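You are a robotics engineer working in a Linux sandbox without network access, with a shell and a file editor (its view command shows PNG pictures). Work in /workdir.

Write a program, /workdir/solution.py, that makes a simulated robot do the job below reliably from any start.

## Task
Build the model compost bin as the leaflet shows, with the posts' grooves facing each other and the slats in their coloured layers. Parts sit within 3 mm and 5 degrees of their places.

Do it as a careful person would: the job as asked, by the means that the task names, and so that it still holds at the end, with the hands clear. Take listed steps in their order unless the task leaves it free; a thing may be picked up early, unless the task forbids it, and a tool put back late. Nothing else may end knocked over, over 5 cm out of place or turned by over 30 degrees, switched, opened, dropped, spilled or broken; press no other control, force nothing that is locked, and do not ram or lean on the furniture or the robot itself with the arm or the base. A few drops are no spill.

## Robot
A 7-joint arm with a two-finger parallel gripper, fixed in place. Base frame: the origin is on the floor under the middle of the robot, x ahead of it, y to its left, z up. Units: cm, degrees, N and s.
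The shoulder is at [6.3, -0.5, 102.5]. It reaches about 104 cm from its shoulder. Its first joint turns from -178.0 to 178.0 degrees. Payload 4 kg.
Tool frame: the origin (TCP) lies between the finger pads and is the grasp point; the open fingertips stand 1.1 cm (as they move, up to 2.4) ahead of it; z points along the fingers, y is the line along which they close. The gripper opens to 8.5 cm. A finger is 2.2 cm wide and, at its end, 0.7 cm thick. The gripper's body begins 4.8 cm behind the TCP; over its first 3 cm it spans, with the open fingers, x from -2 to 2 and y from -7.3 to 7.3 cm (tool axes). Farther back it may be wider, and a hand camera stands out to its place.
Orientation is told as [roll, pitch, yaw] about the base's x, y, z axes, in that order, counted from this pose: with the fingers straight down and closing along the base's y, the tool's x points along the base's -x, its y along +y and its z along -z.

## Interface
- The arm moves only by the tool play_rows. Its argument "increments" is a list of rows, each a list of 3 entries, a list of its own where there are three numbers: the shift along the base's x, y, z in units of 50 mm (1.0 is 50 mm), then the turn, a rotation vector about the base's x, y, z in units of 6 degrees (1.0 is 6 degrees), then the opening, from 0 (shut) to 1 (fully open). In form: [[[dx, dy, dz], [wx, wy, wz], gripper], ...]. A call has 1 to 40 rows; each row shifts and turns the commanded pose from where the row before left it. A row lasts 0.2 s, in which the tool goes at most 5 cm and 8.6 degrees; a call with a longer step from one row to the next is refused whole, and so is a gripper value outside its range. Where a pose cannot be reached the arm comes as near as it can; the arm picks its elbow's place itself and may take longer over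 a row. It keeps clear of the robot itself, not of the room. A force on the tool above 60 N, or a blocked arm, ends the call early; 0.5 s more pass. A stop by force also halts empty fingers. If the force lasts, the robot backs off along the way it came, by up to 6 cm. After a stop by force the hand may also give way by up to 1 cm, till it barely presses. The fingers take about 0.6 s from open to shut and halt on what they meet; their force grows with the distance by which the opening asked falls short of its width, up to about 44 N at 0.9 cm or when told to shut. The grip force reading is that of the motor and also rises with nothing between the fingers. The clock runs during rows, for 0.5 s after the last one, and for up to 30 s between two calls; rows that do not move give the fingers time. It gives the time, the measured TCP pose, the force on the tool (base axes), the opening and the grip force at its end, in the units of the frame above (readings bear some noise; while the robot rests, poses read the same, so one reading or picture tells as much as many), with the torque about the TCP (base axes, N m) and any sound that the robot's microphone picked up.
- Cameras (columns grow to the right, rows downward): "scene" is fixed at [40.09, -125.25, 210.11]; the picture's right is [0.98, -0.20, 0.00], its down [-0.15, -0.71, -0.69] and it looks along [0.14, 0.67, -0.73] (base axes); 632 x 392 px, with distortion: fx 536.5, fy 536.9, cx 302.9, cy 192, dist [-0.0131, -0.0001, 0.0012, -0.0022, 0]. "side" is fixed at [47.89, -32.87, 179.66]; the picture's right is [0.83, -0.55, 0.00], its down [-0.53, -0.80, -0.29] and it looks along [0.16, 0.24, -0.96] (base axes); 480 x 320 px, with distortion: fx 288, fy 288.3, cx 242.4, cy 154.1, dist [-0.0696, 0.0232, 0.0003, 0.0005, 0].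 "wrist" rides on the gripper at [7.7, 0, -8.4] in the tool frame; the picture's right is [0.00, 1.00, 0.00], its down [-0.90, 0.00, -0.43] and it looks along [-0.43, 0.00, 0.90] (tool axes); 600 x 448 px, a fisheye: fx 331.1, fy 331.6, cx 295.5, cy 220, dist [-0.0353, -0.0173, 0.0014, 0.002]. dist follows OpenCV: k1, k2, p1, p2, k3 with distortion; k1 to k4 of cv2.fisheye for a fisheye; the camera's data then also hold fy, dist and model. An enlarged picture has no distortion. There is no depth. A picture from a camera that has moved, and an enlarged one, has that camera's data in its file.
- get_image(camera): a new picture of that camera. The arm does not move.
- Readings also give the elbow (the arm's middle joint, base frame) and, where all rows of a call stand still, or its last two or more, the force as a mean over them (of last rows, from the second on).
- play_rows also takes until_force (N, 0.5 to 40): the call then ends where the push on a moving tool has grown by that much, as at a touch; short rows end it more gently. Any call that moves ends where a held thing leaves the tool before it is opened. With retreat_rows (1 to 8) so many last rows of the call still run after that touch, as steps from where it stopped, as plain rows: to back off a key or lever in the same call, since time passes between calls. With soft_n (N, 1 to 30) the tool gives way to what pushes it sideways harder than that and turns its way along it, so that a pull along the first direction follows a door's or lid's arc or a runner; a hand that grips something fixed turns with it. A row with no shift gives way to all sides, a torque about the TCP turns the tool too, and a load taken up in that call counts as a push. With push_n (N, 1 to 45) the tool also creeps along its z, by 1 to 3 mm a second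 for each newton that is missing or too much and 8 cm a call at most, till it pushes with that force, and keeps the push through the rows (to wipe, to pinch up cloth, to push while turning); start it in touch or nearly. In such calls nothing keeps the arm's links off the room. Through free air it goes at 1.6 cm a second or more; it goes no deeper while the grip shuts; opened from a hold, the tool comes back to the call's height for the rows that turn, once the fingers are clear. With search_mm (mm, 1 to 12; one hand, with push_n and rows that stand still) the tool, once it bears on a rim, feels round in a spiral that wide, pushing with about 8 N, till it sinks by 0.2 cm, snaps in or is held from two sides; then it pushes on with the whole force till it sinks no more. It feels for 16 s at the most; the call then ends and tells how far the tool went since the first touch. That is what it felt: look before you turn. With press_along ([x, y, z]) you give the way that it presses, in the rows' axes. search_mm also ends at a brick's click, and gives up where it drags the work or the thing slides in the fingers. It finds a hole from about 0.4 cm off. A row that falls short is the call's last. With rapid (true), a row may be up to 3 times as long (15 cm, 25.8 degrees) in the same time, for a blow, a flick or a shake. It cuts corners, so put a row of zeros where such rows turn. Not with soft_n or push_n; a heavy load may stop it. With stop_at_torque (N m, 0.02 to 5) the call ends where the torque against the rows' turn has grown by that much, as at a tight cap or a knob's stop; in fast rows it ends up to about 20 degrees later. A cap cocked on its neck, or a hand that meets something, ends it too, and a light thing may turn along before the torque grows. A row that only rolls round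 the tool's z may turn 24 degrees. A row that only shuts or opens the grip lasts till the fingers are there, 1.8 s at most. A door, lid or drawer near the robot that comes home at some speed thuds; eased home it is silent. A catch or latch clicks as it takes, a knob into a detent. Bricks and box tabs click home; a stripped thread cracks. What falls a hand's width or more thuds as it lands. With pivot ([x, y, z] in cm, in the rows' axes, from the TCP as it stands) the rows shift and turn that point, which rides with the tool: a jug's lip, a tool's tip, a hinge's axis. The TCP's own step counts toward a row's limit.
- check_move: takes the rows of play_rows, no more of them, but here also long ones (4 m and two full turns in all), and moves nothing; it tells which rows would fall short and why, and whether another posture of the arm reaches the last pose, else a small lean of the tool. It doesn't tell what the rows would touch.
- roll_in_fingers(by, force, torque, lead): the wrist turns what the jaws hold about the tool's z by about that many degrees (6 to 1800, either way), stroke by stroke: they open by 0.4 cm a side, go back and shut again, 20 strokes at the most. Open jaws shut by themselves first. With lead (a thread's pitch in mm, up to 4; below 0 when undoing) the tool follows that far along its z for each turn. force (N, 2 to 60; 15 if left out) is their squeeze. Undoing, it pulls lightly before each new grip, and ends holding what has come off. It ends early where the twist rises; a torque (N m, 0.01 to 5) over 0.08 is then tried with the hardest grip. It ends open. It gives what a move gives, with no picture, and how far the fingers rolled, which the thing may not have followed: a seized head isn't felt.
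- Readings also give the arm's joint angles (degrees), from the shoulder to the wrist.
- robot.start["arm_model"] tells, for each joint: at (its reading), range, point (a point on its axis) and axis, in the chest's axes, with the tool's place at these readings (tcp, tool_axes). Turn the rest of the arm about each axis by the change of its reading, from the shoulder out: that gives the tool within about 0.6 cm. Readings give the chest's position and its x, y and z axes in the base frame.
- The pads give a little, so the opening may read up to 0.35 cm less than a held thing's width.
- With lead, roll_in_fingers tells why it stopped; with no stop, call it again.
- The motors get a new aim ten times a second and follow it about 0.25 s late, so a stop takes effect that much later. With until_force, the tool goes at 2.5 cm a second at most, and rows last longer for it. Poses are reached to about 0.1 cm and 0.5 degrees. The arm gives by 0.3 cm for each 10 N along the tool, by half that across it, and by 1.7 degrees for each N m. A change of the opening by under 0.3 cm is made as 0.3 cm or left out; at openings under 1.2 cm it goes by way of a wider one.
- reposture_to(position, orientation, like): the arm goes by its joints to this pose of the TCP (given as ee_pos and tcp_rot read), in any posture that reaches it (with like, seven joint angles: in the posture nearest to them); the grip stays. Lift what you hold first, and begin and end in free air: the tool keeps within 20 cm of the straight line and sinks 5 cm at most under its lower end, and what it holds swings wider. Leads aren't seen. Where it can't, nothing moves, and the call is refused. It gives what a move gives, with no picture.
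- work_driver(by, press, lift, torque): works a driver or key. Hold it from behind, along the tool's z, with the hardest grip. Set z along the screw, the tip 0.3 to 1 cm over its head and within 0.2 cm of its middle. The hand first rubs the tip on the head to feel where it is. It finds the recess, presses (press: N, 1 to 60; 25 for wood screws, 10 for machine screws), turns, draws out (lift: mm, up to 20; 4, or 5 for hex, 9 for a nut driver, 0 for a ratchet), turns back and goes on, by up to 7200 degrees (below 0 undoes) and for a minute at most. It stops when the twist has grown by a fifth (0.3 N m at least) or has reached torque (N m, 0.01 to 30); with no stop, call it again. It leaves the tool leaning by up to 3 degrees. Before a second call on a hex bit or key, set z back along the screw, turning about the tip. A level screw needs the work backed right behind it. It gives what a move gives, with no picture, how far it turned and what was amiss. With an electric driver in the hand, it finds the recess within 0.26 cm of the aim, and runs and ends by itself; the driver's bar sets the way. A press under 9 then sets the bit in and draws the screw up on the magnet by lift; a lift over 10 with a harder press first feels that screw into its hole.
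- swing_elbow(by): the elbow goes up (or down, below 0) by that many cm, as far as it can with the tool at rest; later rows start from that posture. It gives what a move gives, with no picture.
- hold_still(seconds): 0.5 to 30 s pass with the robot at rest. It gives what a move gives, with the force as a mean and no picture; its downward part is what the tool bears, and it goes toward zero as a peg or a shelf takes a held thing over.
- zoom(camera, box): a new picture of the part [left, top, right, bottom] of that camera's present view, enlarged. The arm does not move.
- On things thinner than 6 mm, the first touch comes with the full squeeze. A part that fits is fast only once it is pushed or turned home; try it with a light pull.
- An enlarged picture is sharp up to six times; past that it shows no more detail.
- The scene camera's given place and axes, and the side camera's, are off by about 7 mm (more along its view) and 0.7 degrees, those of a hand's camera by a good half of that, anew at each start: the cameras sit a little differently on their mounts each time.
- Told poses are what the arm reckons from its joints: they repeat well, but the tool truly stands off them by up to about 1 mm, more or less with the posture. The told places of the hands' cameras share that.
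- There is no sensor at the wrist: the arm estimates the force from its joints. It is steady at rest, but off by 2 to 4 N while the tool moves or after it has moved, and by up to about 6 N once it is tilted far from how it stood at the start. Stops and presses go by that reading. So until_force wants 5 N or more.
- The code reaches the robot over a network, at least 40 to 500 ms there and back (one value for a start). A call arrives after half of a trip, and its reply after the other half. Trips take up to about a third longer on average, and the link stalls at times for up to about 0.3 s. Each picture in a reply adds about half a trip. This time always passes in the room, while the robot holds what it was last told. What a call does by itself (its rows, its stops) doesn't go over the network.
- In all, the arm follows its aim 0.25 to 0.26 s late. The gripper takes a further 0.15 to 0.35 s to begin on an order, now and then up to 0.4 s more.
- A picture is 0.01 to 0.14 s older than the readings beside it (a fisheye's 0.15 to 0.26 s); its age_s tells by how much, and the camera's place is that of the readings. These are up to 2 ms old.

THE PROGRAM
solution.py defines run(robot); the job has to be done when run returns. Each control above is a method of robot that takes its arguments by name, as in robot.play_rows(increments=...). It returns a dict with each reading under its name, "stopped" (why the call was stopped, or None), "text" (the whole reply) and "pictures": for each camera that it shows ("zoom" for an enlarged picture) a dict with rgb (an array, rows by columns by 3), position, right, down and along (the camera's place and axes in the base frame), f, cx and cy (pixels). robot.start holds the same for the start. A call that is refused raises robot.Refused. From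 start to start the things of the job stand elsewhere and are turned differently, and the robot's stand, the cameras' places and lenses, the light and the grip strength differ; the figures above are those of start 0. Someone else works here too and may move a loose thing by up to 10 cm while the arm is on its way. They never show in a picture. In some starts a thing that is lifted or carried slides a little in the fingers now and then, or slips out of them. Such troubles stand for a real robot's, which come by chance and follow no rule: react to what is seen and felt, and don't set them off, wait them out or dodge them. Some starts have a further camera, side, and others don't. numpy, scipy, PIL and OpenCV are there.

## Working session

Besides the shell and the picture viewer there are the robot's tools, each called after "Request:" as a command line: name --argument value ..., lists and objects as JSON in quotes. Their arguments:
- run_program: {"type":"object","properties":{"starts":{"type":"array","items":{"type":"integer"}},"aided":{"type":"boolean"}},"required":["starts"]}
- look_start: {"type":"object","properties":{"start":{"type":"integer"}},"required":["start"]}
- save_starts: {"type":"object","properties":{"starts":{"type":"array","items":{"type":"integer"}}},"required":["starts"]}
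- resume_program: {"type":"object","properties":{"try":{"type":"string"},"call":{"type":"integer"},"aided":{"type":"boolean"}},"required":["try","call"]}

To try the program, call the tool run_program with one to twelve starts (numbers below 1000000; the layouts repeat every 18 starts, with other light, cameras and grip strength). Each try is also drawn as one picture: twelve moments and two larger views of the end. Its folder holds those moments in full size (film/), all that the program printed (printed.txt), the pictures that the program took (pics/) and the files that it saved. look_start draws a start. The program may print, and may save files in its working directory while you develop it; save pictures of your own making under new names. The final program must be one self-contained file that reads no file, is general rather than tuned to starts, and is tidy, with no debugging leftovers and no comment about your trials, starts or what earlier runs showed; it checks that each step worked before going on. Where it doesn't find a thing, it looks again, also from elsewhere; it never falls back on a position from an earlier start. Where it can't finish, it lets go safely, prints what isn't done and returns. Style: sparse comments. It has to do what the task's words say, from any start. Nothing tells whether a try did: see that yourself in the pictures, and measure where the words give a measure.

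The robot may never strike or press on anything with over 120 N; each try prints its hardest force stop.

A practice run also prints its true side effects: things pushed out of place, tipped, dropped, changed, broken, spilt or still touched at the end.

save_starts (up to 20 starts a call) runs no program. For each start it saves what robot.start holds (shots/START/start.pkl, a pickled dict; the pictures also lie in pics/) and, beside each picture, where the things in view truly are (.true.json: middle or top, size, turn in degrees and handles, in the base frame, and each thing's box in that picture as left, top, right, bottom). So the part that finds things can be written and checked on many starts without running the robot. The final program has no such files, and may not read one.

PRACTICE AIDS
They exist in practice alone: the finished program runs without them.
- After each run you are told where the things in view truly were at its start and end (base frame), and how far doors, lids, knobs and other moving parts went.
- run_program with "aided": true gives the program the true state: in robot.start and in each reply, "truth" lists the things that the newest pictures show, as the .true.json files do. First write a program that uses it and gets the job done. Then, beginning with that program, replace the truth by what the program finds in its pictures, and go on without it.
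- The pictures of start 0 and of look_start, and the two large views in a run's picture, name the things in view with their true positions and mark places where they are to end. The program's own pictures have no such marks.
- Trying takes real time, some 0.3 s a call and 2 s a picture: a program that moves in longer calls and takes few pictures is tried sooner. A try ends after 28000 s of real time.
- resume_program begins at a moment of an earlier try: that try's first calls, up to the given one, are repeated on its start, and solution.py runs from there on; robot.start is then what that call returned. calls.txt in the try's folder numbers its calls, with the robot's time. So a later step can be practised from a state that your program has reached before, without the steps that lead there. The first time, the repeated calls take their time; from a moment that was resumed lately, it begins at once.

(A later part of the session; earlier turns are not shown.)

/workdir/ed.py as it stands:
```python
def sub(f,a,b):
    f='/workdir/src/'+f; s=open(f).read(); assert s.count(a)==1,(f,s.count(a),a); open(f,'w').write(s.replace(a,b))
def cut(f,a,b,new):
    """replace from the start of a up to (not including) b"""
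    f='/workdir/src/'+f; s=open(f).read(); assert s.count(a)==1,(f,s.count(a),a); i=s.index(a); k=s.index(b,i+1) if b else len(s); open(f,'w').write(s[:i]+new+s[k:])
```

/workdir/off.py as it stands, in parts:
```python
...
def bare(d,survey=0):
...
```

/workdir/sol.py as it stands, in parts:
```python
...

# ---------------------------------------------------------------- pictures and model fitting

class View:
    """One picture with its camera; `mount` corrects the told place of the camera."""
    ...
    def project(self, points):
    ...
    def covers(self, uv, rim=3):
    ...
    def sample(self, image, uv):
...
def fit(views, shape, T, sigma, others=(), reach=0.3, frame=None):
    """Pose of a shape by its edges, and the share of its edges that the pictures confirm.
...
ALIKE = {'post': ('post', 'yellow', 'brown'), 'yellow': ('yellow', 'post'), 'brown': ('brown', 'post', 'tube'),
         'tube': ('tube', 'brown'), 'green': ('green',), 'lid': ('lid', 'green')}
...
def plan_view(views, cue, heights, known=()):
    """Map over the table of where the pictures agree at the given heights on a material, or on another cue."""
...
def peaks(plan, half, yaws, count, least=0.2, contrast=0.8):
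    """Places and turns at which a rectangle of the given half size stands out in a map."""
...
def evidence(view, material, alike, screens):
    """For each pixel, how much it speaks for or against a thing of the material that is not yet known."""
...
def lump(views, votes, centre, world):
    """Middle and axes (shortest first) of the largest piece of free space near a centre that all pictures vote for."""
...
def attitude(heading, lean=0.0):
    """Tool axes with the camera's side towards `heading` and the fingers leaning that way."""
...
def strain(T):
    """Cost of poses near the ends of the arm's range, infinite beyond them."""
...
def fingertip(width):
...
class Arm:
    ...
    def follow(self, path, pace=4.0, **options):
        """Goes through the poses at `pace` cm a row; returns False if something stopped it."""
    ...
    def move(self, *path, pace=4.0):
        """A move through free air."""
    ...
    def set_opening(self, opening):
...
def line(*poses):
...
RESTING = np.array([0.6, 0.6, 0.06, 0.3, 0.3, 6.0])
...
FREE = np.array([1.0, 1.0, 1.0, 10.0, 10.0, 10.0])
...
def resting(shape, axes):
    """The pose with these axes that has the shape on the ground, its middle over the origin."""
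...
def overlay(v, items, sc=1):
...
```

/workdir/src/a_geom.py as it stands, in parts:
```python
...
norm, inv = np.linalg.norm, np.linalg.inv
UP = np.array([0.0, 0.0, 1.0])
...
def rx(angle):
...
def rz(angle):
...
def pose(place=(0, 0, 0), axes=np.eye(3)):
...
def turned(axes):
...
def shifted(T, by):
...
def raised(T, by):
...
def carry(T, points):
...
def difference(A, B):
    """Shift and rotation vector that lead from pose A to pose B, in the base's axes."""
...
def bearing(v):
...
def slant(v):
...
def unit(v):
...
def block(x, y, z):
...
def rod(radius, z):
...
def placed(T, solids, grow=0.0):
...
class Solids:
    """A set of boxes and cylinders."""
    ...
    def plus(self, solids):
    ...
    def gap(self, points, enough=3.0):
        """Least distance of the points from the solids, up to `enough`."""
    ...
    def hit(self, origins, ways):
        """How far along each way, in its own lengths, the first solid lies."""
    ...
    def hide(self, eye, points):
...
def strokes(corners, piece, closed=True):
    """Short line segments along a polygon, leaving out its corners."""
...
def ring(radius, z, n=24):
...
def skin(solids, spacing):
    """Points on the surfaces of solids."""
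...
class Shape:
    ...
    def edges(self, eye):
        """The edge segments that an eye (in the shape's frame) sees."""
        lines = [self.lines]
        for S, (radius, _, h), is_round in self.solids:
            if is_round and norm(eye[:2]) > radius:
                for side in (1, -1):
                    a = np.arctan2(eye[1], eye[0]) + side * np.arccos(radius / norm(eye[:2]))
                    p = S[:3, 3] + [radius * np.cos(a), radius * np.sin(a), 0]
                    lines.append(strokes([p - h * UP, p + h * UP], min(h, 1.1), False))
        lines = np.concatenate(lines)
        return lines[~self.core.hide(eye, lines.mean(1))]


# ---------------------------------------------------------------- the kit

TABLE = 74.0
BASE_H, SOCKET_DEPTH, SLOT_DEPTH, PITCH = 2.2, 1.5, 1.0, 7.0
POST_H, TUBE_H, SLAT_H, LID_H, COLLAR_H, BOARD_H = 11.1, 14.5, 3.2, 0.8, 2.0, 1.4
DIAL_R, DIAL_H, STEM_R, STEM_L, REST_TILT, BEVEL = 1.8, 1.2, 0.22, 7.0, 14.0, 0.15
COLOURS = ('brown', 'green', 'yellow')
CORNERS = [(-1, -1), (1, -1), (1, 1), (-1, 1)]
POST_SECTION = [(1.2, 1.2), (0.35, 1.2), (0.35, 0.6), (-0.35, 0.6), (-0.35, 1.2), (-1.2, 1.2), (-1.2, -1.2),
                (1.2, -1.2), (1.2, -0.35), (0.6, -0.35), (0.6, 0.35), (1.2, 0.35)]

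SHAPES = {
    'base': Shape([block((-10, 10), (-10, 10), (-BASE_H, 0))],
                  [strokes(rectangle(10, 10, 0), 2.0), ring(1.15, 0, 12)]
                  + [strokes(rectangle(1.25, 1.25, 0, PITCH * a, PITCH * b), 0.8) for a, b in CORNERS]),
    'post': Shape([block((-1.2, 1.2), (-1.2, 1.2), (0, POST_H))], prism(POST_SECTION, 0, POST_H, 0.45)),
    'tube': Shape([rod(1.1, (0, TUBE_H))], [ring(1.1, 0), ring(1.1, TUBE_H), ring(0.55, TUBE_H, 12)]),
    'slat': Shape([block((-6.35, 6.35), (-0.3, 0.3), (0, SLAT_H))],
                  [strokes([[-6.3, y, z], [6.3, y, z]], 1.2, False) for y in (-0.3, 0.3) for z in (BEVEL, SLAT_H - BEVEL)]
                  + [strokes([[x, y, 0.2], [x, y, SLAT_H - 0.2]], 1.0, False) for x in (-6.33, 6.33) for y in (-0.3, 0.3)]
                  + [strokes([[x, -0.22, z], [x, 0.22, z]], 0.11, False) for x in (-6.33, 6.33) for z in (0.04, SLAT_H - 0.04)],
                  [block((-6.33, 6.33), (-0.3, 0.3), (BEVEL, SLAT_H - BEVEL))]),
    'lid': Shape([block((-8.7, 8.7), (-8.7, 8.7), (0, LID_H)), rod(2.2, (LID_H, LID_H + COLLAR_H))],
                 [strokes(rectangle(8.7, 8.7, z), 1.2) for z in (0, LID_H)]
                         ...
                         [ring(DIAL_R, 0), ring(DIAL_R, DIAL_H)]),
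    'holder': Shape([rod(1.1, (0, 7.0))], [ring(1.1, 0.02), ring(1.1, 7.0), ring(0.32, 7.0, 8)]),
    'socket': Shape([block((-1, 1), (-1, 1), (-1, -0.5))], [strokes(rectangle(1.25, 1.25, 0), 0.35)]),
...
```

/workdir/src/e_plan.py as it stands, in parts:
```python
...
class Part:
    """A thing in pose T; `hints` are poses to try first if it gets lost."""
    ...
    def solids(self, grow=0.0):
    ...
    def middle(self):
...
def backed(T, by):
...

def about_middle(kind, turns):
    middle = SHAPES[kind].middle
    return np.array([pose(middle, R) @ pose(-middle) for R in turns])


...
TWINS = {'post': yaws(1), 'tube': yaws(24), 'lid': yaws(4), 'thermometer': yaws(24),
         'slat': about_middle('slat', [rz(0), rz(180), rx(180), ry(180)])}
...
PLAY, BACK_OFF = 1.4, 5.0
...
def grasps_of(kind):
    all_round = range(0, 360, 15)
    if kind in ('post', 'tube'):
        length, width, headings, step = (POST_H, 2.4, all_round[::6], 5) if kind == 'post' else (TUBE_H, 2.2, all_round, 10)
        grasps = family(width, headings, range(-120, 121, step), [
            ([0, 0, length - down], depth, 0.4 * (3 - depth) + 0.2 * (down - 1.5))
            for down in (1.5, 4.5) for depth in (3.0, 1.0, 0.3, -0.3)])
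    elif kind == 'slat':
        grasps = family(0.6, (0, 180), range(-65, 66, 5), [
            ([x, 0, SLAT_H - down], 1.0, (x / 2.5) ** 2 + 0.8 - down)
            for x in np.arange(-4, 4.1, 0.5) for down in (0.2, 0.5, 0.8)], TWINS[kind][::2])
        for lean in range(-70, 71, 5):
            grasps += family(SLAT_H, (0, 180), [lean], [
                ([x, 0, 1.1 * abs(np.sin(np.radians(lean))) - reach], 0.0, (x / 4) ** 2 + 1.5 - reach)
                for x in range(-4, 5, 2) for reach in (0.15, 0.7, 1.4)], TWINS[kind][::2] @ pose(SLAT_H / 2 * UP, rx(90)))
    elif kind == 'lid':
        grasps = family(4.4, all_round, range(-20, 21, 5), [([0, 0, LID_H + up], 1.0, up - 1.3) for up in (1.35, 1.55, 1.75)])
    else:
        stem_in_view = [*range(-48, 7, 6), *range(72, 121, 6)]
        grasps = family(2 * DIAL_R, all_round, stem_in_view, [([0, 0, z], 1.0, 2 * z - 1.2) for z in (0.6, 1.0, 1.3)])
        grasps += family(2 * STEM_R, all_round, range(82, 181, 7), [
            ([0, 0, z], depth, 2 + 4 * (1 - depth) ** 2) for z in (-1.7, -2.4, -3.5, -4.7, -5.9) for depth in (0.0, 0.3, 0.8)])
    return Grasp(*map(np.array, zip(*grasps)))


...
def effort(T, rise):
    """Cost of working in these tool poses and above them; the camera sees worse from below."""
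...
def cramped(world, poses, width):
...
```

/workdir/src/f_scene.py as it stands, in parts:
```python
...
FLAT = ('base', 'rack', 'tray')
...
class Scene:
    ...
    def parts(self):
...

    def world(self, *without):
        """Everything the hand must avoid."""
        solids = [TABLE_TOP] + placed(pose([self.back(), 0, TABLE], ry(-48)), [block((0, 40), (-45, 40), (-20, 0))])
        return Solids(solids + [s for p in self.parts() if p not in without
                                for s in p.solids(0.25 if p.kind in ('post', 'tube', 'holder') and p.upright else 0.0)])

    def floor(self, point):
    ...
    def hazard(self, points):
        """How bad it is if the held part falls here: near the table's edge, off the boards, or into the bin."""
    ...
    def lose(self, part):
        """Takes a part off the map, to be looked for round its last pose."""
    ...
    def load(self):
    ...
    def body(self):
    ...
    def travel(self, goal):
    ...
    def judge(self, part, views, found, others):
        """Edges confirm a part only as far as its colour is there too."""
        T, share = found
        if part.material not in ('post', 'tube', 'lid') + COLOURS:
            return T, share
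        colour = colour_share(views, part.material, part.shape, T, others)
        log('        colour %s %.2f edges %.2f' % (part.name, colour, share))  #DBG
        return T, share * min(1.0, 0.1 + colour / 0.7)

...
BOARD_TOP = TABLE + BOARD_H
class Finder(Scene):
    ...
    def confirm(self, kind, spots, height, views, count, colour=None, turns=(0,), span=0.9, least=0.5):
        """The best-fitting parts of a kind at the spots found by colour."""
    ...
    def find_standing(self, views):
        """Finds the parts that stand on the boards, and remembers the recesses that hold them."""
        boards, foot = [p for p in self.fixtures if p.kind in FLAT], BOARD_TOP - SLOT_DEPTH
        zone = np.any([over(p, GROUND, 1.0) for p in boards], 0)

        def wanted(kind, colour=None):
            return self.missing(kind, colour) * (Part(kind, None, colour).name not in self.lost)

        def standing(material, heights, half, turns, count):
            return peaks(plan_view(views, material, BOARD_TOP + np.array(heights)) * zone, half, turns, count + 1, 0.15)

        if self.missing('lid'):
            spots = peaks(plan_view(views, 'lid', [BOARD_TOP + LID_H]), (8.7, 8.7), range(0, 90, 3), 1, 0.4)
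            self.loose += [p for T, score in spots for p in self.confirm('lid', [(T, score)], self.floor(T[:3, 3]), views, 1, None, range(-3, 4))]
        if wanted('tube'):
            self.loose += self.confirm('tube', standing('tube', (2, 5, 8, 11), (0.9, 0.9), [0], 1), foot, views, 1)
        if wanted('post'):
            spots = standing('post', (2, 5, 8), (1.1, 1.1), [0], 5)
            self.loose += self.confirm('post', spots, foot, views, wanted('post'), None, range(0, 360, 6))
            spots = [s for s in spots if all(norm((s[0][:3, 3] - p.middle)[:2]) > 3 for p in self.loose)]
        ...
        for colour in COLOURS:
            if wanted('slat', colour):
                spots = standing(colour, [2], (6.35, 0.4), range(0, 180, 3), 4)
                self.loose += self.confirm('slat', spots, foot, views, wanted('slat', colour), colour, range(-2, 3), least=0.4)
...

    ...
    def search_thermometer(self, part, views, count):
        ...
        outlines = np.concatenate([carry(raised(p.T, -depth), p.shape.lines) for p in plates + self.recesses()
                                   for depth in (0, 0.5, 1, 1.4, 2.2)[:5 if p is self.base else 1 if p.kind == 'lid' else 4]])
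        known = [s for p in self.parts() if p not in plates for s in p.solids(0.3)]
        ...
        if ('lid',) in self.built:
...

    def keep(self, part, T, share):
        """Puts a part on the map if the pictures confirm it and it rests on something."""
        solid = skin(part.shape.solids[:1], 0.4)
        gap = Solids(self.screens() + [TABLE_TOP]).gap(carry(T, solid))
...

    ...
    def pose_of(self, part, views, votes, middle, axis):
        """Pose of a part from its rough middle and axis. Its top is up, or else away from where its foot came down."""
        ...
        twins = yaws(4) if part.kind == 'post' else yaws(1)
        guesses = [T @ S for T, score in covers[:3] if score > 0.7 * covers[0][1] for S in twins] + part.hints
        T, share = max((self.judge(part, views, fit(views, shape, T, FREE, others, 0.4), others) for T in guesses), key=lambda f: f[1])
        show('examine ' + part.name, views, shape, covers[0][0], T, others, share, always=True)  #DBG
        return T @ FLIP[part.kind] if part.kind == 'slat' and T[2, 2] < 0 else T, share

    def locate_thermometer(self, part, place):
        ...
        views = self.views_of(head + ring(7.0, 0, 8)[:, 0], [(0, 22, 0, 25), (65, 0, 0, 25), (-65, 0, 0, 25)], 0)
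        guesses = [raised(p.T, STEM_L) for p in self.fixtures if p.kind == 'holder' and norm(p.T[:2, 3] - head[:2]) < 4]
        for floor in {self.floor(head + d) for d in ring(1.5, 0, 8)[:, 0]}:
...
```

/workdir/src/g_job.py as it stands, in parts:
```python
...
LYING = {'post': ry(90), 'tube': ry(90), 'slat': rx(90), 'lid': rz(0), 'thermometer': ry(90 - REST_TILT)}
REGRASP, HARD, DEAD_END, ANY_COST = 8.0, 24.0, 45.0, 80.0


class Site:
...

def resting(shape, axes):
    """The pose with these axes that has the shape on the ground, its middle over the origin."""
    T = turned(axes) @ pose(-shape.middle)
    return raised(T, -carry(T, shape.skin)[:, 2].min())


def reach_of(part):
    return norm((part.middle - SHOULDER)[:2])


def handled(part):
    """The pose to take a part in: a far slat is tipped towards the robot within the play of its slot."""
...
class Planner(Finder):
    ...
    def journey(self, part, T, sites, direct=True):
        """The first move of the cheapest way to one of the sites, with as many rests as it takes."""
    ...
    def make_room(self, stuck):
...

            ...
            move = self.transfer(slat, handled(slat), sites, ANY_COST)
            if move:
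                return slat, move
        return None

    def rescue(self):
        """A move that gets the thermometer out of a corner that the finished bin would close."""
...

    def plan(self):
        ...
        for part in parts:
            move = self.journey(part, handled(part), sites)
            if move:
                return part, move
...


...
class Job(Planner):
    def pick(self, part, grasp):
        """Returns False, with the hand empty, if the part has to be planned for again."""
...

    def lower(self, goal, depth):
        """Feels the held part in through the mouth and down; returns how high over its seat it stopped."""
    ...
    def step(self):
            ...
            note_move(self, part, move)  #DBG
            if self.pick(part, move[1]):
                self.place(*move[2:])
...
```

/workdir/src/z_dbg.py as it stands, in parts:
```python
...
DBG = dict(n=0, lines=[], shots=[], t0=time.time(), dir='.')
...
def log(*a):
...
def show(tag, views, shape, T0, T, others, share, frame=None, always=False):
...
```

```bash
cd /workdir && cp -r src src_v2a && cat > e1.py <<'EOF'
from ed import *
sub('a_geom.py',"""        return lines[~self.core.hide(eye, lines.mean(1))]
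""","""        return lines[~self.core.hide(eye, lines.mean(1))]


class Plank(Shape):
    \"\"\"A board on edge, with its long edges bevelled.\"\"\"

    def __init__(self, length, thickness, height, bevel):
        a, b = length / 2 - 0.02, thickness / 2

        def long_edges(y, z):
            return [strokes([[-a, v, w], [a, v, w]], 1.2, False) for v in (-y, y) for w in (z, height - z)]

        ends = [strokes([[x, y, 0.2], [x, y, height - 0.2]], 1.0, False) for x in (-a, a) for y in (-b, b)]
        tips = [strokes([[x, 0.08 - b, z], [x, b - 0.08, z]], 0.11, False) for x in (-a, a) for z in (0.04, height - 0.04)]
        super().__init__([block((-length / 2, length / 2), (-b, b), (0, height))], long_edges(b, bevel) + ends + tips,
                         [block((-a, a), (-b, b), (bevel, height - bevel))])
        self.outline = np.concatenate(long_edges(b - bevel, 0) + ends)
        self.body = self.core.plus(placed(np.eye(4), [block((-a, a), (bevel - b, b - bevel), (0, height))], -0.012))

    def edges(self, eye):
        \"\"\"Seen on its face, only its outline shows well.\"\"\"
        if abs(eye[1]) < abs(eye[2] - self.middle[2]):
            return super().edges(eye)
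        return self.outline[np.isinf(self.body.hit(eye, self.outline.mean(1) - eye))]
""")
cut('a_geom.py',"    'slat': Shape([block((-6.35","    'lid': Shape","    'slat': Plank(12.7, 0.6, SLAT_H, 0.15),\n")
sub('a_geom.py',"BASE_H, SOCKET_DEPTH, SLOT_DEPTH, PITCH = 2.2, 1.5, 1.0, 7.0","BASE_H, SOCKET_DEPTH, PITCH, BOARD_H, SLOT_DEPTH = 2.2, 1.5, 7.0, 1.2, 0.8")
sub('a_geom.py',"POST_H, TUBE_H, SLAT_H, LID_H, COLLAR_H, BOARD_H = 11.1, 14.5, 3.2, 0.8, 2.0, 1.4","POST_H, TUBE_H, SLAT_H, LID_H, COLLAR_H, LID_FOOT = 11.1, 14.5, 3.2, 0.8, 2.0, 0.4")
sub('a_geom.py',"DIAL_R, DIAL_H, STEM_R, STEM_L, REST_TILT, BEVEL = 1.8, 1.2, 0.22, 7.0, 14.0, 0.15","DIAL_R, DIAL_H, STEM_R, STEM_L, REST_TILT, HOLDER_H = 1.8, 1.2, 0.22, 7.0, 14.0, 7.2")
sub('a_geom.py',"rod(2.2, (LID_H, LID_H + COLLAR_H))],","rod(2.2, (-LID_FOOT, LID_H + COLLAR_H))],")
sub('a_geom.py',"Shape([rod(1.1, (0, 7.0))], [ring(1.1, 0.02), ring(1.1, 7.0), ring(0.32, 7.0, 8)]),","Shape([rod(1.1, (0, HOLDER_H))], [ring(1.1, 0.02), ring(1.1, HOLDER_H), ring(0.32, HOLDER_H, 8)]),")
sub('f_scene.py',"""            spots = peaks(plan_view(views, 'lid', [BOARD_TOP + LID_H]), (8.7, 8.7), range(0, 90, 3), 1, 0.4)
            self.loose += [p for T, score in spots for p in self.confirm('lid', [(T, score)], self.floor(T[:3, 3]), views, 1, None, range(-3, 4))]
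""","""            for T, score in peaks(plan_view(views, 'lid', [BOARD_TOP + LID_FOOT + LID_H]), (8.7, 8.7), range(0, 90, 3), 1, 0.4):
                self.loose += self.confirm('lid', [(T, score)], self.floor(T[:3, 3]) + LID_FOOT, views, 1, None, range(-3, 4))
""")
sub('f_scene.py',"spots = standing(colour, [2], (6.35, 0.4)","spots = standing(colour, [2.2], (6.35, 0.4)")
sub('f_scene.py',"for depth in (0, 0.5, 1, 1.4, 2.2)[:5 if p is self.base else 1 if p.kind == 'lid' else 4]])","for depth in np.arange(0, {'base': BASE_H, 'lid': 0}.get(p.kind, BOARD_H) + 0.3, 0.45)])")
sub('f_scene.py',"raised(p.T, STEM_L) for p in self.fixtures","raised(p.T, HOLDER_H) for p in self.fixtures")
sub('f_scene.py',"solid = skin(part.shape.solids[:1], 0.4)","solid = skin(part.shape.solids[:1 if part.kind == 'thermometer' else None], 0.4)")
sub('f_scene.py',"""        if part.material not in ('post', 'tube', 'lid') + COLOURS:""","""        if part.material not in ALIKE or part in self.built.values():""")
sub('e_plan.py',"""            ([x, 0, SLAT_H - down], 1.0, (x / 2.5) ** 2 + 0.8 - down)
            for x in np.arange(-4, 4.1, 0.5) for down in (0.2, 0.5, 0.8)], TWINS[kind][::2])""","""            ([x, 0, SLAT_H - down], 1.0, (x / 2.5) ** 2 + cost)
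            for x in np.arange(-4, 4.1, 0.5) for down, cost in ((0.8, 0), (0.5, 0.3), (0.2, 0.6), (-0.25, 8))], TWINS[kind][::2])""")
EOF
python e1.py && python build.py --lib && cat > t_ex.py <<'EOF'
# re-run the examine step of earlier runs offline and compare with the truth
from off import *
import sys
sol.log=lambda *a:None; sol.show=lambda *a,**k:None
for run in sys.argv[1:]:
    d=load(run)
    for L in d['lumps'] or []:
        if L['kind']!='slat': continue
        j=bare(d,L['scene'])
        for p in j.fixtures:
            p.T=p.T.copy(); p.T[2,3]=75.2
        part=Part(L['kind'],L['T'],L['colour']); part.hints=[]
        views=[d['view'](k) for k in L['shots']]
        things = [p for p in j.parts() if p.kind not in FLAT + ('lid',)]
        alike, screens = ([s for p in things if (p.material in ALIKE[part.material]) == same for s in p.solids(0.15)] for same in (True, False))
        votes = [evidence(v, part.material, alike, screens) for v in views]
        found = lump(views, votes, L['centre'], j.world())
        if not found: print(run,'none'); continue
        T,share=j.pose_of(part,views,votes,found[0],found[1][2])
        c=carry(T,part.shape.middle)
        t=min([t for t in L['truth'] if 'slat' in t['name']],key=lambda t:norm(np.array(t['centre'])-c))
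        print(run,L['shots'][0],'share %.2f'%share,'err',np.array(t['centre'])-c,'tilt %.1f true'%slant(T[:3,2]),t['tilt'],'long %.1f'%slant(T[:3,0]),t['foot_top_z'],flush=True)
EOF
(python t_ex.py 017_start3 017_start4 017_start7 > /tmp/a.txt 2>&1 &  python t_ex.py 017_start8 017_start13 > /tmp/b.txt 2>&1; wait); cat /tmp/a.txt /tmp/b.txt
```

```text
2103 lines
017_start3 101 share 0.31 err [0.17 0.75 1.42] tilt 88.3 true 0 long 89.8 [82.6, 85.8]
017_start3 119 share 0.92 err [-0.08  0.06  0.02] tilt 0.2 true 0 long 90.0 [74.4, 77.6]
017_start3 124 share 0.92 err [-0.09 -0.   -0.04] tilt 83.4 true 90 long 89.9 [75.2, 75.8]
017_start3 128 share 0.83 err [-0.06  0.03 -0.05] tilt 87.9 true 90 long 89.7 [75.2, 75.8]
017_start3 150 share 0.70 err [ 0.02 -0.01 -0.06] tilt 89.8 true 90 long 0.2 [75.2, 87.9]
017_start4 81 share 0.52 err [-0.18  0.03  0.03] tilt 5.6 true 0 long 89.6 [75.2, 78.4]
017_start4 84 share 0.62 err [-0.03  0.05  0.07] tilt 1.0 true 0 long 89.2 [75.2, 78.4]
017_start4 98 share 0.84 err [-0.02  0.1   0.02] tilt 0.6 true 0 long 90.2 [74.0, 77.2]
017_start4 108 share 0.75 err [-0.06  0.05 -0.09] tilt 0.4 true 0 long 89.9 [74.0, 77.2]
017_start4 112 share 0.83 err [-0.06  0.03 -0.01] tilt 0.5 true 0 long 90.0 [74.0, 77.2]
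017_start4 132 share 0.89 err [-0.1   0.01  0.  ] tilt 0.6 true 0 long 89.8 [75.2, 78.4]
017_start4 136 share 0.85 err [-0.1  -0.02 -0.01] tilt 0.7 true 0 long 90.2 [75.2, 78.4]
017_start4 148 share 0.97 err [-0.09  0.1  -0.02] tilt 85.9 true 90 long 90.2 [75.2, 75.8]
017_start4 157 share 0.56 err [-0.13  0.01 -0.1 ] tilt 84.6 true 90 long 89.5 [75.2, 75.8]
017_start4 160 share 0.57 err [-0.14  0.03 -0.09] tilt 84.7 true 90 long 90.4 [75.2, 75.8]
017_start4 163 share 0.61 err [-0.12  0.03 -0.1 ] tilt 84.6 true 90 long 90.3 [75.2, 75.8]
017_start4 183 share 0.82 err [-0.02  0.02 -0.06] tilt 89.8 true 90 long 89.8 [75.2, 75.8]
017_start4 186 share 0.77 err [-0.01  0.09 -0.02] tilt 86.7 true 90 long 89.8 [75.2, 75.8]
017_start4 193 share 0.76 err [-0.09 -0.05 -0.02] tilt 89.8 true 90 long 0.2 [74.4, 87.1]
017_start7 61 share 0.76 err [-0.03  0.04 -0.01] tilt 8.7 true 9 long 89.4 [74.4, 77.6]
017_start7 88 share 0.84 err [-0.05  0.02 -0.05] tilt 6.0 true 6 long 84.1 [74.0, 78.5]
017_start7 98 share 0.76 err [-0.02 -0.04 -0.05] tilt 6.1 true 6 long 83.9 [74.0, 78.4]
017_start8 78 share 0.70 err [ 0.07 -0.01 -0.05] tilt 0.9 true 0 long 90.5 [74.4, 77.6]
017_start8 89 share 0.68 err [ 0.01 -0.02 -0.06] tilt 0.8 true 0 long 90.0 [74.4, 77.6]
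017_start8 109 share 0.59 err [0.01 0.02 0.28] tilt 10.1 true 0 long 90.5 [79.4, 82.6]
017_start8 118 share 0.70 err [ 0.06 -0.04 -0.07] tilt 0.7 true 0 long 89.3 [74.4, 77.6]
017_start8 149 share 0.87 err [-0.03 -0.03 -0.25] tilt 83.5 true 90 long 89.7 [74.0, 74.6]
017_start8 153 share 0.81 err [-0.04 -0.05 -0.07] tilt 83.0 true 90 long 90.0 [74.0, 74.6]
017_start8 157 share 0.85 err [-0.05 -0.03 -0.11] tilt 82.9 true 90 long 89.9 [74.0, 74.6]
017_start8 161 share 0.81 err [-0.05 -0.03 -0.03] tilt 83.9 true 90 long 89.7 [74.0, 74.6]
017_start8 165 share 0.82 err [-0.05 -0.03 -0.06] tilt 83.1 true 90 long 89.9 [74.0, 74.6]
017_start13 73 share 0.94 err [ 0.08  0.02 -0.06] tilt 89.8 true 90 long 90.1 [75.2, 75.8]
017_start13 78 share 0.94 err [ 0.14  0.01 -0.03] tilt 89.8 true 90 long 90.0 [75.2, 75.8]
017_start13 84 share 0.92 err [ 0.15 -0.   -0.04] tilt 90.0 true 90 long 90.1 [75.2, 75.8]
017_start13 90 share 0.89 err [ 0.08 -0.03 -0.07] tilt 89.8 true 90 long 90.1 [75.2, 75.8]
017_start13 108 share 0.98 err [ 0.07 -0.01 -0.06] tilt 90.0 true 90 long 90.0 [75.2, 75.8]
017_start13 112 share 0.93 err [ 0.06 -0.02 -0.07] tilt 89.9 true 90 long 90.2 [75.2, 75.8]
017_start13 116 share 0.94 err [ 0.06 -0.03 -0.05] tilt 89.9 true 90 long 90.2 [75.2, 75.8]
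017_start13 120 share 0.96 err [ 0.08 -0.   -0.05] tilt 88.6 true 90 long 90.2 [75.2, 75.8]
Traceback (most recent call last):
  File "/workdir/t_ex.py", line 19, in <module>
    T,share=j.pose_of(part,views,votes,found[0],found[1][2])
            ~~~~~~~~~^^^^^^^^^^^^^^^^^^^^^^^^^^^^^^^^^^^^^^^
  File "/workdir/sol.py", line 1492, in pose_of
    T, share = max((self.judge(part, views, fit(views, shape, T, FREE, others, 0.4), others) for T in guesses), key=lambda f: f[1])
               ~~~^^^^^^^^^^^^^^^^^^^^^^^^^^^^^^^^^^^^^^^^^^^^^^^^^^^^^^^^^^^^^^^^^^^^^^^^^^^^^^^^^^^^^^^^^^^^^^^^^^^^^^^^^^^^^^^^^
ValueError: max() iterable argument is empty
```

```bash
cd /workdir && cat > t_fl.py <<'EOF'
from off import *
d=load('017_start8'); L=[L for L in d['lumps'] if L['shots'][0]==153][0]
j=bare(d,L['scene']); views=[d['view'](k) for k in L['shots']]
sh=SHAPES['slat']
T=shifted(resting(sh,rz(-81)@rx(90)),[64.8,-2.7,74.0])
others=j.screens()
S,share=fit(views,sh,T,RESTING,others,0.3); print(carry(S,sh.middle),S[:3,2],share)
S2,share=fit(views,sh,S,FREE,others,0.1); print(carry(S2,sh.middle),S2[:3,2],share)
S2,share=fit(views,sh,S,FREE,others,0.4); print(carry(S2,sh.middle),S2[:3,2],share)
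ims=[]
for v in views:
    uv=v.project(carry(S,sh.middle)); c=((v.size-1-uv)*4).astype(int)
    im=overlay(v,[(sh,S,others,(255,0,0))],4)
    ims.append(im[c[1]-250:c[1]+250,c[0]-520:c[0]+520])
cv2.imwrite('view/a.jpg',np.vstack([np.hstack(ims[:2]),np.hstack(ims[2:])]))
EOF
python t_fl.py
```

```text
[64.8  -2.66 74.38] [-0.99 -0.16  0.  ] 0.7723577235772358
[64.84 -2.65 74.37] [-0.98 -0.16  0.12] 0.8125
[64.84 -2.65 74.37] [-0.98 -0.16  0.12] 0.8125
```

View /workdir/view/a.jpg

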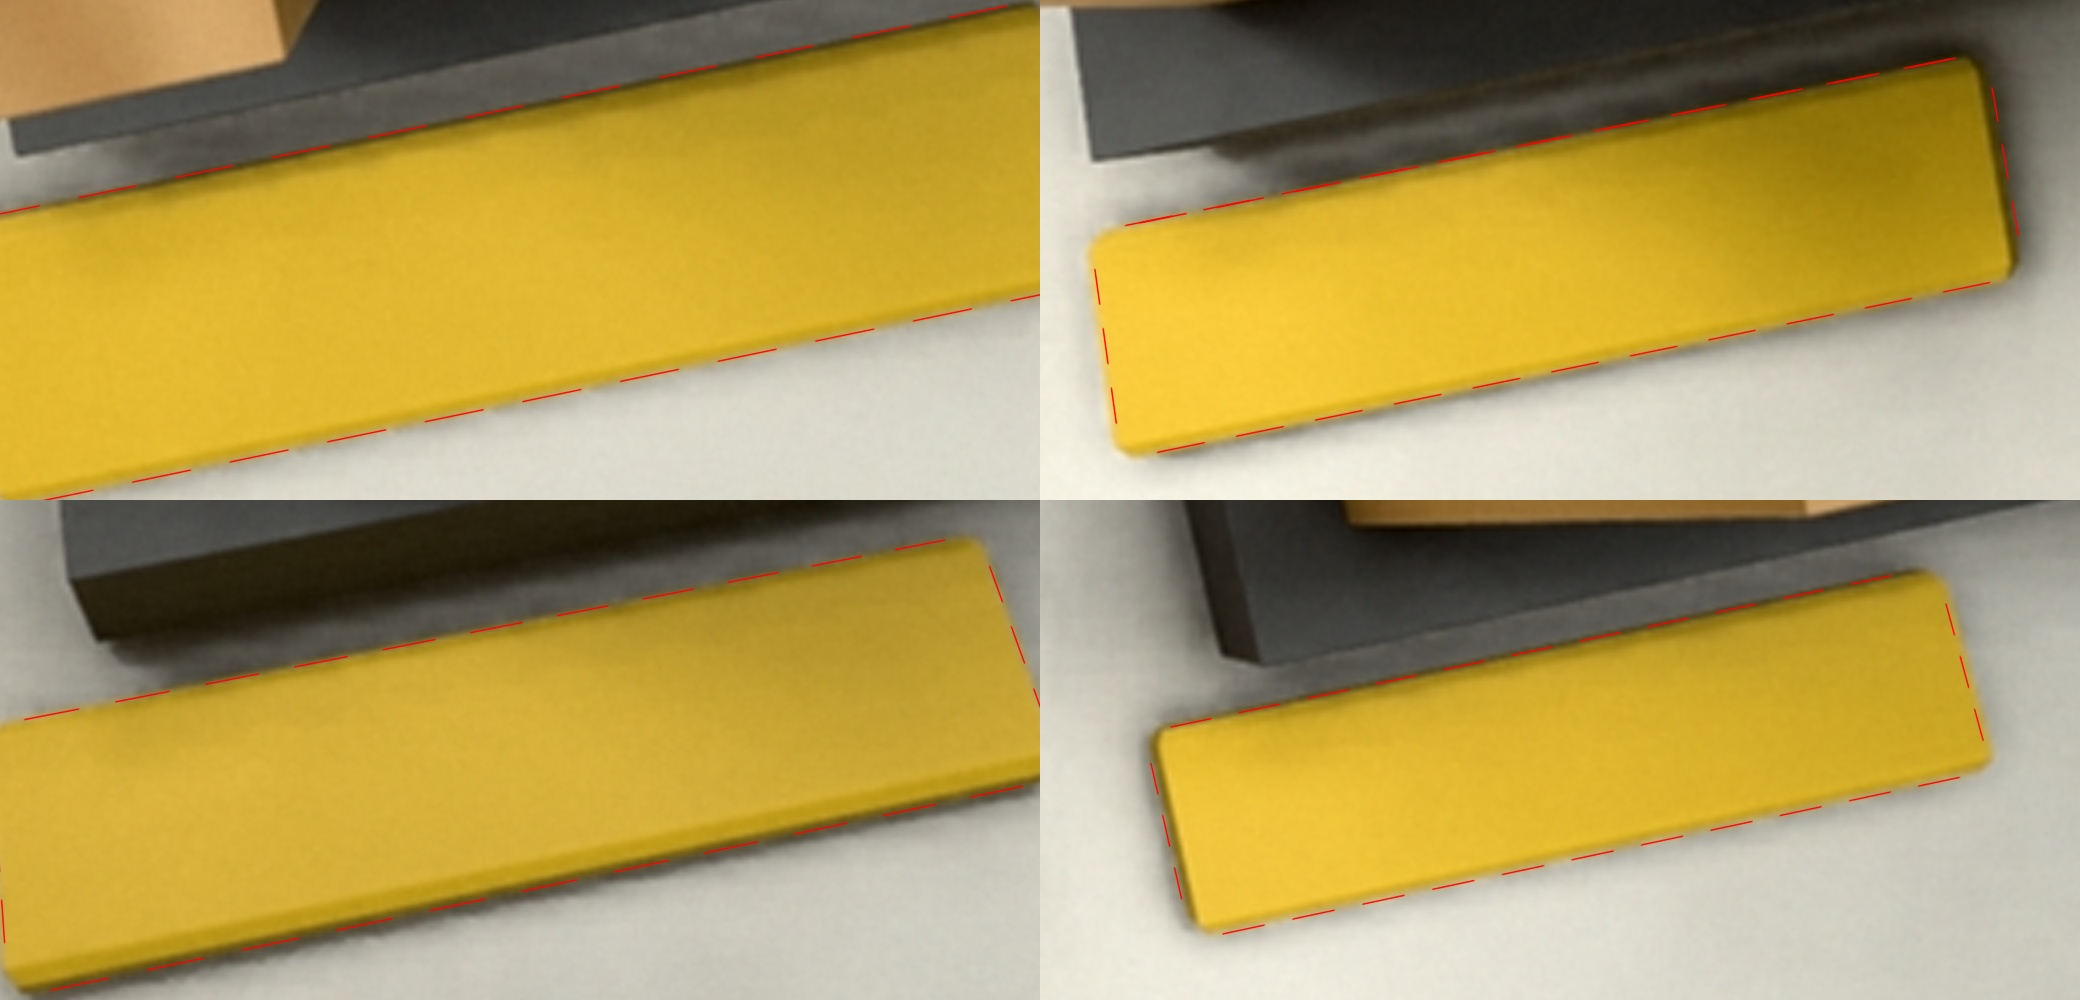

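```bash
cd /workdir && cat > t_tab.py <<'EOF'
from off import *
import json
ims=[]
for s in range(18):
    st=pickle.load(open(f'shots/{s}/start.pkl','rb'))
    p=st['pictures']['scene']; v=View(p,np.zeros(6))
    g=np.stack(np.meshgrid(np.arange(20,110,0.3),np.arange(-90,70,0.3),[74.0],indexing='ij'),-1)[:,:,0]
    im=v.sample(v.rgb,v.project(g)).copy()
    for x in (30,35,40,80,90): cv2.line(im,(0,int((x-20)/0.3)),(im.shape[1],int((x-20)/0.3)),(255,0,0),1)
    cv2.putText(im,str(s),(5,20),0,0.7,(255,0,255),2)
    ims.append(im[:,:,::-1])
ims+= [ims[0]*0]*2
cv2.imwrite('view/a.jpg',np.vstack([np.hstack(ims[k:k+4]) for k in range(0,20,4)]))
EOF
python t_tab.py
```

```text
(no output)
```

View /workdir/view/a.jpg

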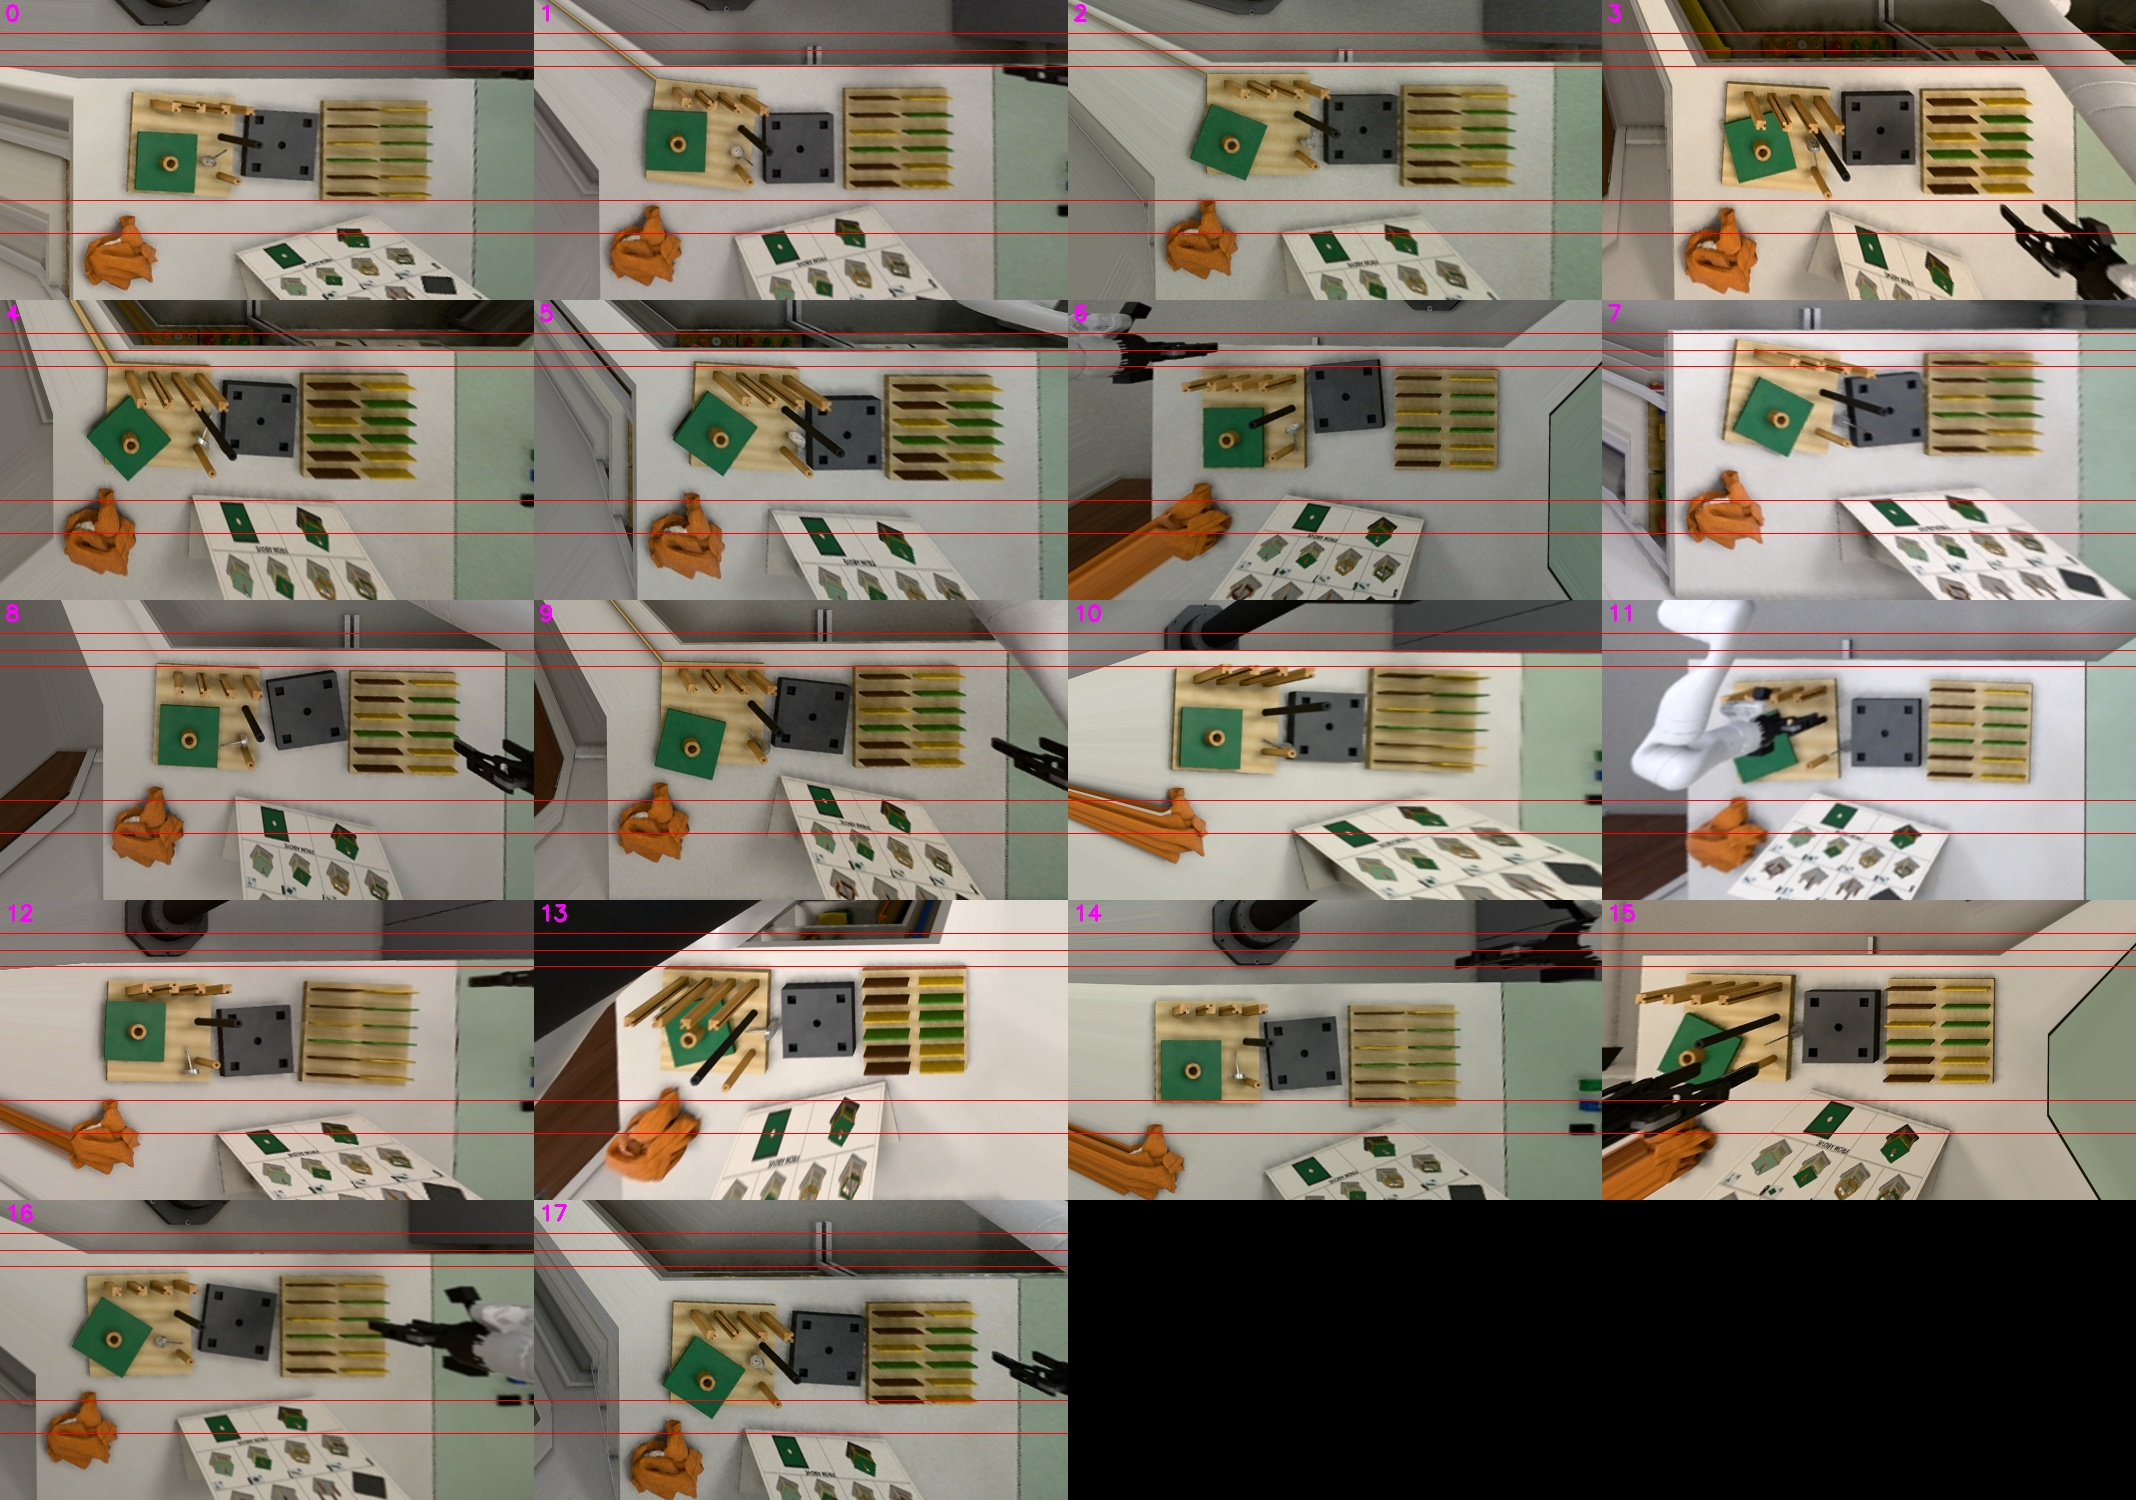

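```bash
cd /workdir && cat > e2.py <<'EOF'
from ed import *
cut('f_scene.py',"        guesses = [T @ S for T, score in covers[:3]","        show('examine '","""        guesses = [T @ S for T, score in covers[:3] if score >= covers[0][1] - 0.3 * abs(covers[0][1]) for S in twins]
        T, share = max((self.judge(part, views, fit(views, shape, T, FREE, others, 0.4), others) for T in guesses + part.hints),
                       key=lambda f: f[1])
        if part.kind == 'slat' and abs(T[2, 1]) > 0.97:
            middle = carry(T, shape.middle)
            flat = shifted(resting(shape, rz(bearing(T[:3, 0])) @ rx(90)), [*middle[:2], self.floor(middle)])
            flat, flat_share = self.judge(part, views, fit(views, shape, flat, RESTING, others), others)
            T, share = (flat, flat_share) if flat_share > share - 0.15 else (T, share)
""")
cut('g_job.py',"def resting(shape, axes):","def reach_of","")
sub('e_plan.py',"def about_middle(kind, turns):",'''def resting(shape, axes):
    """The pose with these axes that has the shape on the ground, its middle over the origin."""
    T = turned(axes) @ pose(-shape.middle)
    return raised(T, -carry(T, shape.skin)[:, 2].min())


def about_middle(kind, turns):''')
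sub('f_scene.py',"""    def world(self, *without):""","""    def front(self):
        \"\"\"How near to the robot the table is sure to come.\"\"\"
        return max(p.skin[:, 0].min() for p in self.fixtures if p.kind in FLAT) - 4

    def world(self, *without):""")
sub('g_job.py',"""    def rescue(self):""","""    def slides(self, part):
        \"\"\"The shifts that a low part can make on its floor, the most promising first.\"\"\"
        world, points, found = self.world(part), part.skin + 0.3 * UP, []
        things, least = Solids(self.things(part)), min(0.1, world.gap(points) - 0.05)
        if least < -0.3 or np.ptp(points[:, 2]) > 4:
            return []
        for way in unit(ring(1, 0, 18)[:, 0]):
            for length in range(1, 15):
                shift = length * way
                if (world.gap(points + shift) < least or self.floor(part.middle + shift + way) != self.floor(part.middle)
                        or way[0] < 0 and (points + shift)[:, 0].min() < self.front()):
                    break
                if length % 2 == 0:
                    room = things.gap(points + shift, 7.0) + things.gap(part.middle[None] + shift, 9.0)
                    found.append((length / 3 - room + self.hazard(part.middle + shift) / 5, shift))
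        return [shift for _, shift in sorted(found, key=lambda f: f[0])]

    def drag_for(self, part, sites):
        \"\"\"How the shut fingertips can draw a part to where the hand gets at it.\"\"\"
        world, length = self.world(part), np.ptp(part.shape.skin, axis=0).argmax()
        spots = part.middle + np.outer([0, -2, 2, -4, 4] if part.kind == 'slat' else [0], part.T[:3, length]) + 5 * UP
        if part.kind == 'thermometer':
            spots = carry(part.T, [[0, 0, DIAL_H / 2]]) + 5 * UP
        spots = spots - np.outer(Solids(part.solids()).hit(spots, -UP), UP)
        leans, tries = range(-40, 41, 10), 12
        poses = np.array([raised(backed(pose(spot, attitude(heading, lean)), fingertip(0)), 1.1 * abs(np.sin(np.radians(lean))))
                          for spot in spots for heading in range(0, 360, 15) for lean in leans])
        costs = effort(poses, BACK_OFF) + norm(poses[:, :2, 3] - part.middle[:2], axis=1) / 4
        poses = [poses[k] for k in np.argsort(costs) if costs[k] < ANY_COST
                 and cramped(world, [backed(poses[k], d) for d in (0, 2.5, BACK_OFF)], 0) < 2]
        for shift in self.slides(part):
            at = next((T for T in poses if strain(shifted(T, shift)) < 4 and cramped(
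                world, line(T, shifted(T, shift), shifted(T, shift + 4 * UP)), 0) < 2), None)
            if at is not None:
                if self.journey(part, shifted(part.T, 0.85 * shift), sites):
                    return Drag(at, shift)
                tries -= 1
            if not tries:
                break
        return None

    def rescue(self):""")
sub('g_job.py',"""            move = self.journey(part, handled(part), sites)
            if move:""","""            move = self.journey(part, handled(part), sites) or self.drag_for(part, sites)
            if move:""")
sub('g_job.py',"""REGRASP, HARD, DEAD_END, ANY_COST = 8.0, 24.0, 45.0, 80.0
""","""REGRASP, HARD, DEAD_END, ANY_COST = 8.0, 24.0, 45.0, 80.0
Drag = namedtuple('Drag', 'at shift')
""")
sub('g_job.py',"""    def lower(self, goal, depth):""","""    def drag(self, part, at, shift):
        arm = self.arm
        arm.set_opening(0)
        self.travel(backed(at, BACK_OFF))
        self.lose(part)
        arm.follow([at, raised(at, -0.25)], 0.5, until_force=6)
        log('  touch', np.r_[difference(at, arm.tool)], arm.force)  #DBG
        if norm(difference(at, arm.tool)[0]) < 0.6:
            arm.follow([shifted(arm.aim, shift)], 0.5, push_n=7, press_along=[0, 0, -1])
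            log('  dragged', shift, np.r_[difference(at, arm.tool)], arm.force, arm.reply['text'])  #DBG
            arm.aim, part.T = arm.tool, shifted(part.T, shift)
        arm.move(raised(arm.aim, 4.0), pace=1.5)

    def lower(self, goal, depth):""")
sub('g_job.py',"""            if self.pick(part, move[1]):""","""            if isinstance(move, Drag):
                self.drag(part, *move)
            elif self.pick(part, move[1]):""")
sub('z_dbg.py',"""    if move:
        cost, grasp""","""    if isinstance(move, Drag):
        log('== drag', part.name, part.middle, move.shift, 'lean %.0f' % (180 - slant(move.at[:3, 2])), 'heading %.0f' % bearing(move.at[:3, 0]), move.at[:3, 3],
            't', job.arm.reply['time_s'], 'real %.0f' % (time.time() - DBG['t0']), 'call', DBG['calls'])
    elif move:
        cost, grasp""")
EOF
python e2.py && python build.py --lib && cat t3.py
```

```text
2173 lines
from off import *
import time,sys
def finish(j,upto):
    for keys in STAGES[:upto]:
        for k in keys:
            p=[p for p in j.loose if p.name==label(k)][0]
            j.loose.remove(p); p.T=j.site(k).goal(); j.built[k]=p
def simulate(j,steps=30,routes=False,until=None):
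    n=0
    for n in range(steps):
        if not j.open_sites() or until is not None and until not in j.loose: break
        t=time.time()
        try: part,move=j.rescue() or j.plan()
        except Trouble as e: print(e); return None
        note_move(j,part,move)
        cost,g,goal,site=move
        if routes:
            T=handled(part); start=raised(T@g.G,j.clearance(part,T)); end=raised(goal,site.depth+2.5)@g.G
            j.held,j.grip=part,inv(g.G); j.arm.width=g.width
            t1=time.time(); world=j.world(); body=j.body()
            path=low_route(start,end,body,world,min(1.5,0.8*min(world.gap(carry(T,body)) for T in (start,end))),j.load(),j.hazard)
            if path:
                low=[carry(T,j.load())[:,2].min()-TABLE for T in path]
                print('     plan %.1fs route %.1fs'%(t1-t,time.time()-t1),len(path),np.round(low).astype(int))
                j.paths.append([carry(T@j.grip,part.shape.middle) for T in path])
            else: print('     NO LOW ROUTE')
            j.held=None
        part.T=site.settled()@inv(site.goal())@goal
        if part.kind=='slat' and part.T[2,2]<0: part.T=part.T@FLIP['slat']
        j.adopt()
    return n
if __name__=='__main__':
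  sol.log=lambda *a: None if 'adopted' in a[0] else print(*a)
  for run in sys.argv[1:]:
    d=load(run); j=bare(d); j.paths=[]
    first=[p.skin for p in j.parts()]
    simulate(j,routes=True)
    im=np.full((800,1100,3),255,np.uint8)
    px=lambda p:(int(450-p[1]*10),int(1050-p[0]*10))
    for s in first:
        for p in s: cv2.circle(im,px(p),1,(180,180,180),-1)
    for k,path in enumerate(j.paths):
        col=tuple(int(c) for c in np.random.default_rng(k).integers(0,220,3))
        for a,b in zip(path,path[1:]): cv2.line(im,px(a),px(b),col,2)
    cv2.imwrite('view/routes.png',im[150:700])
```

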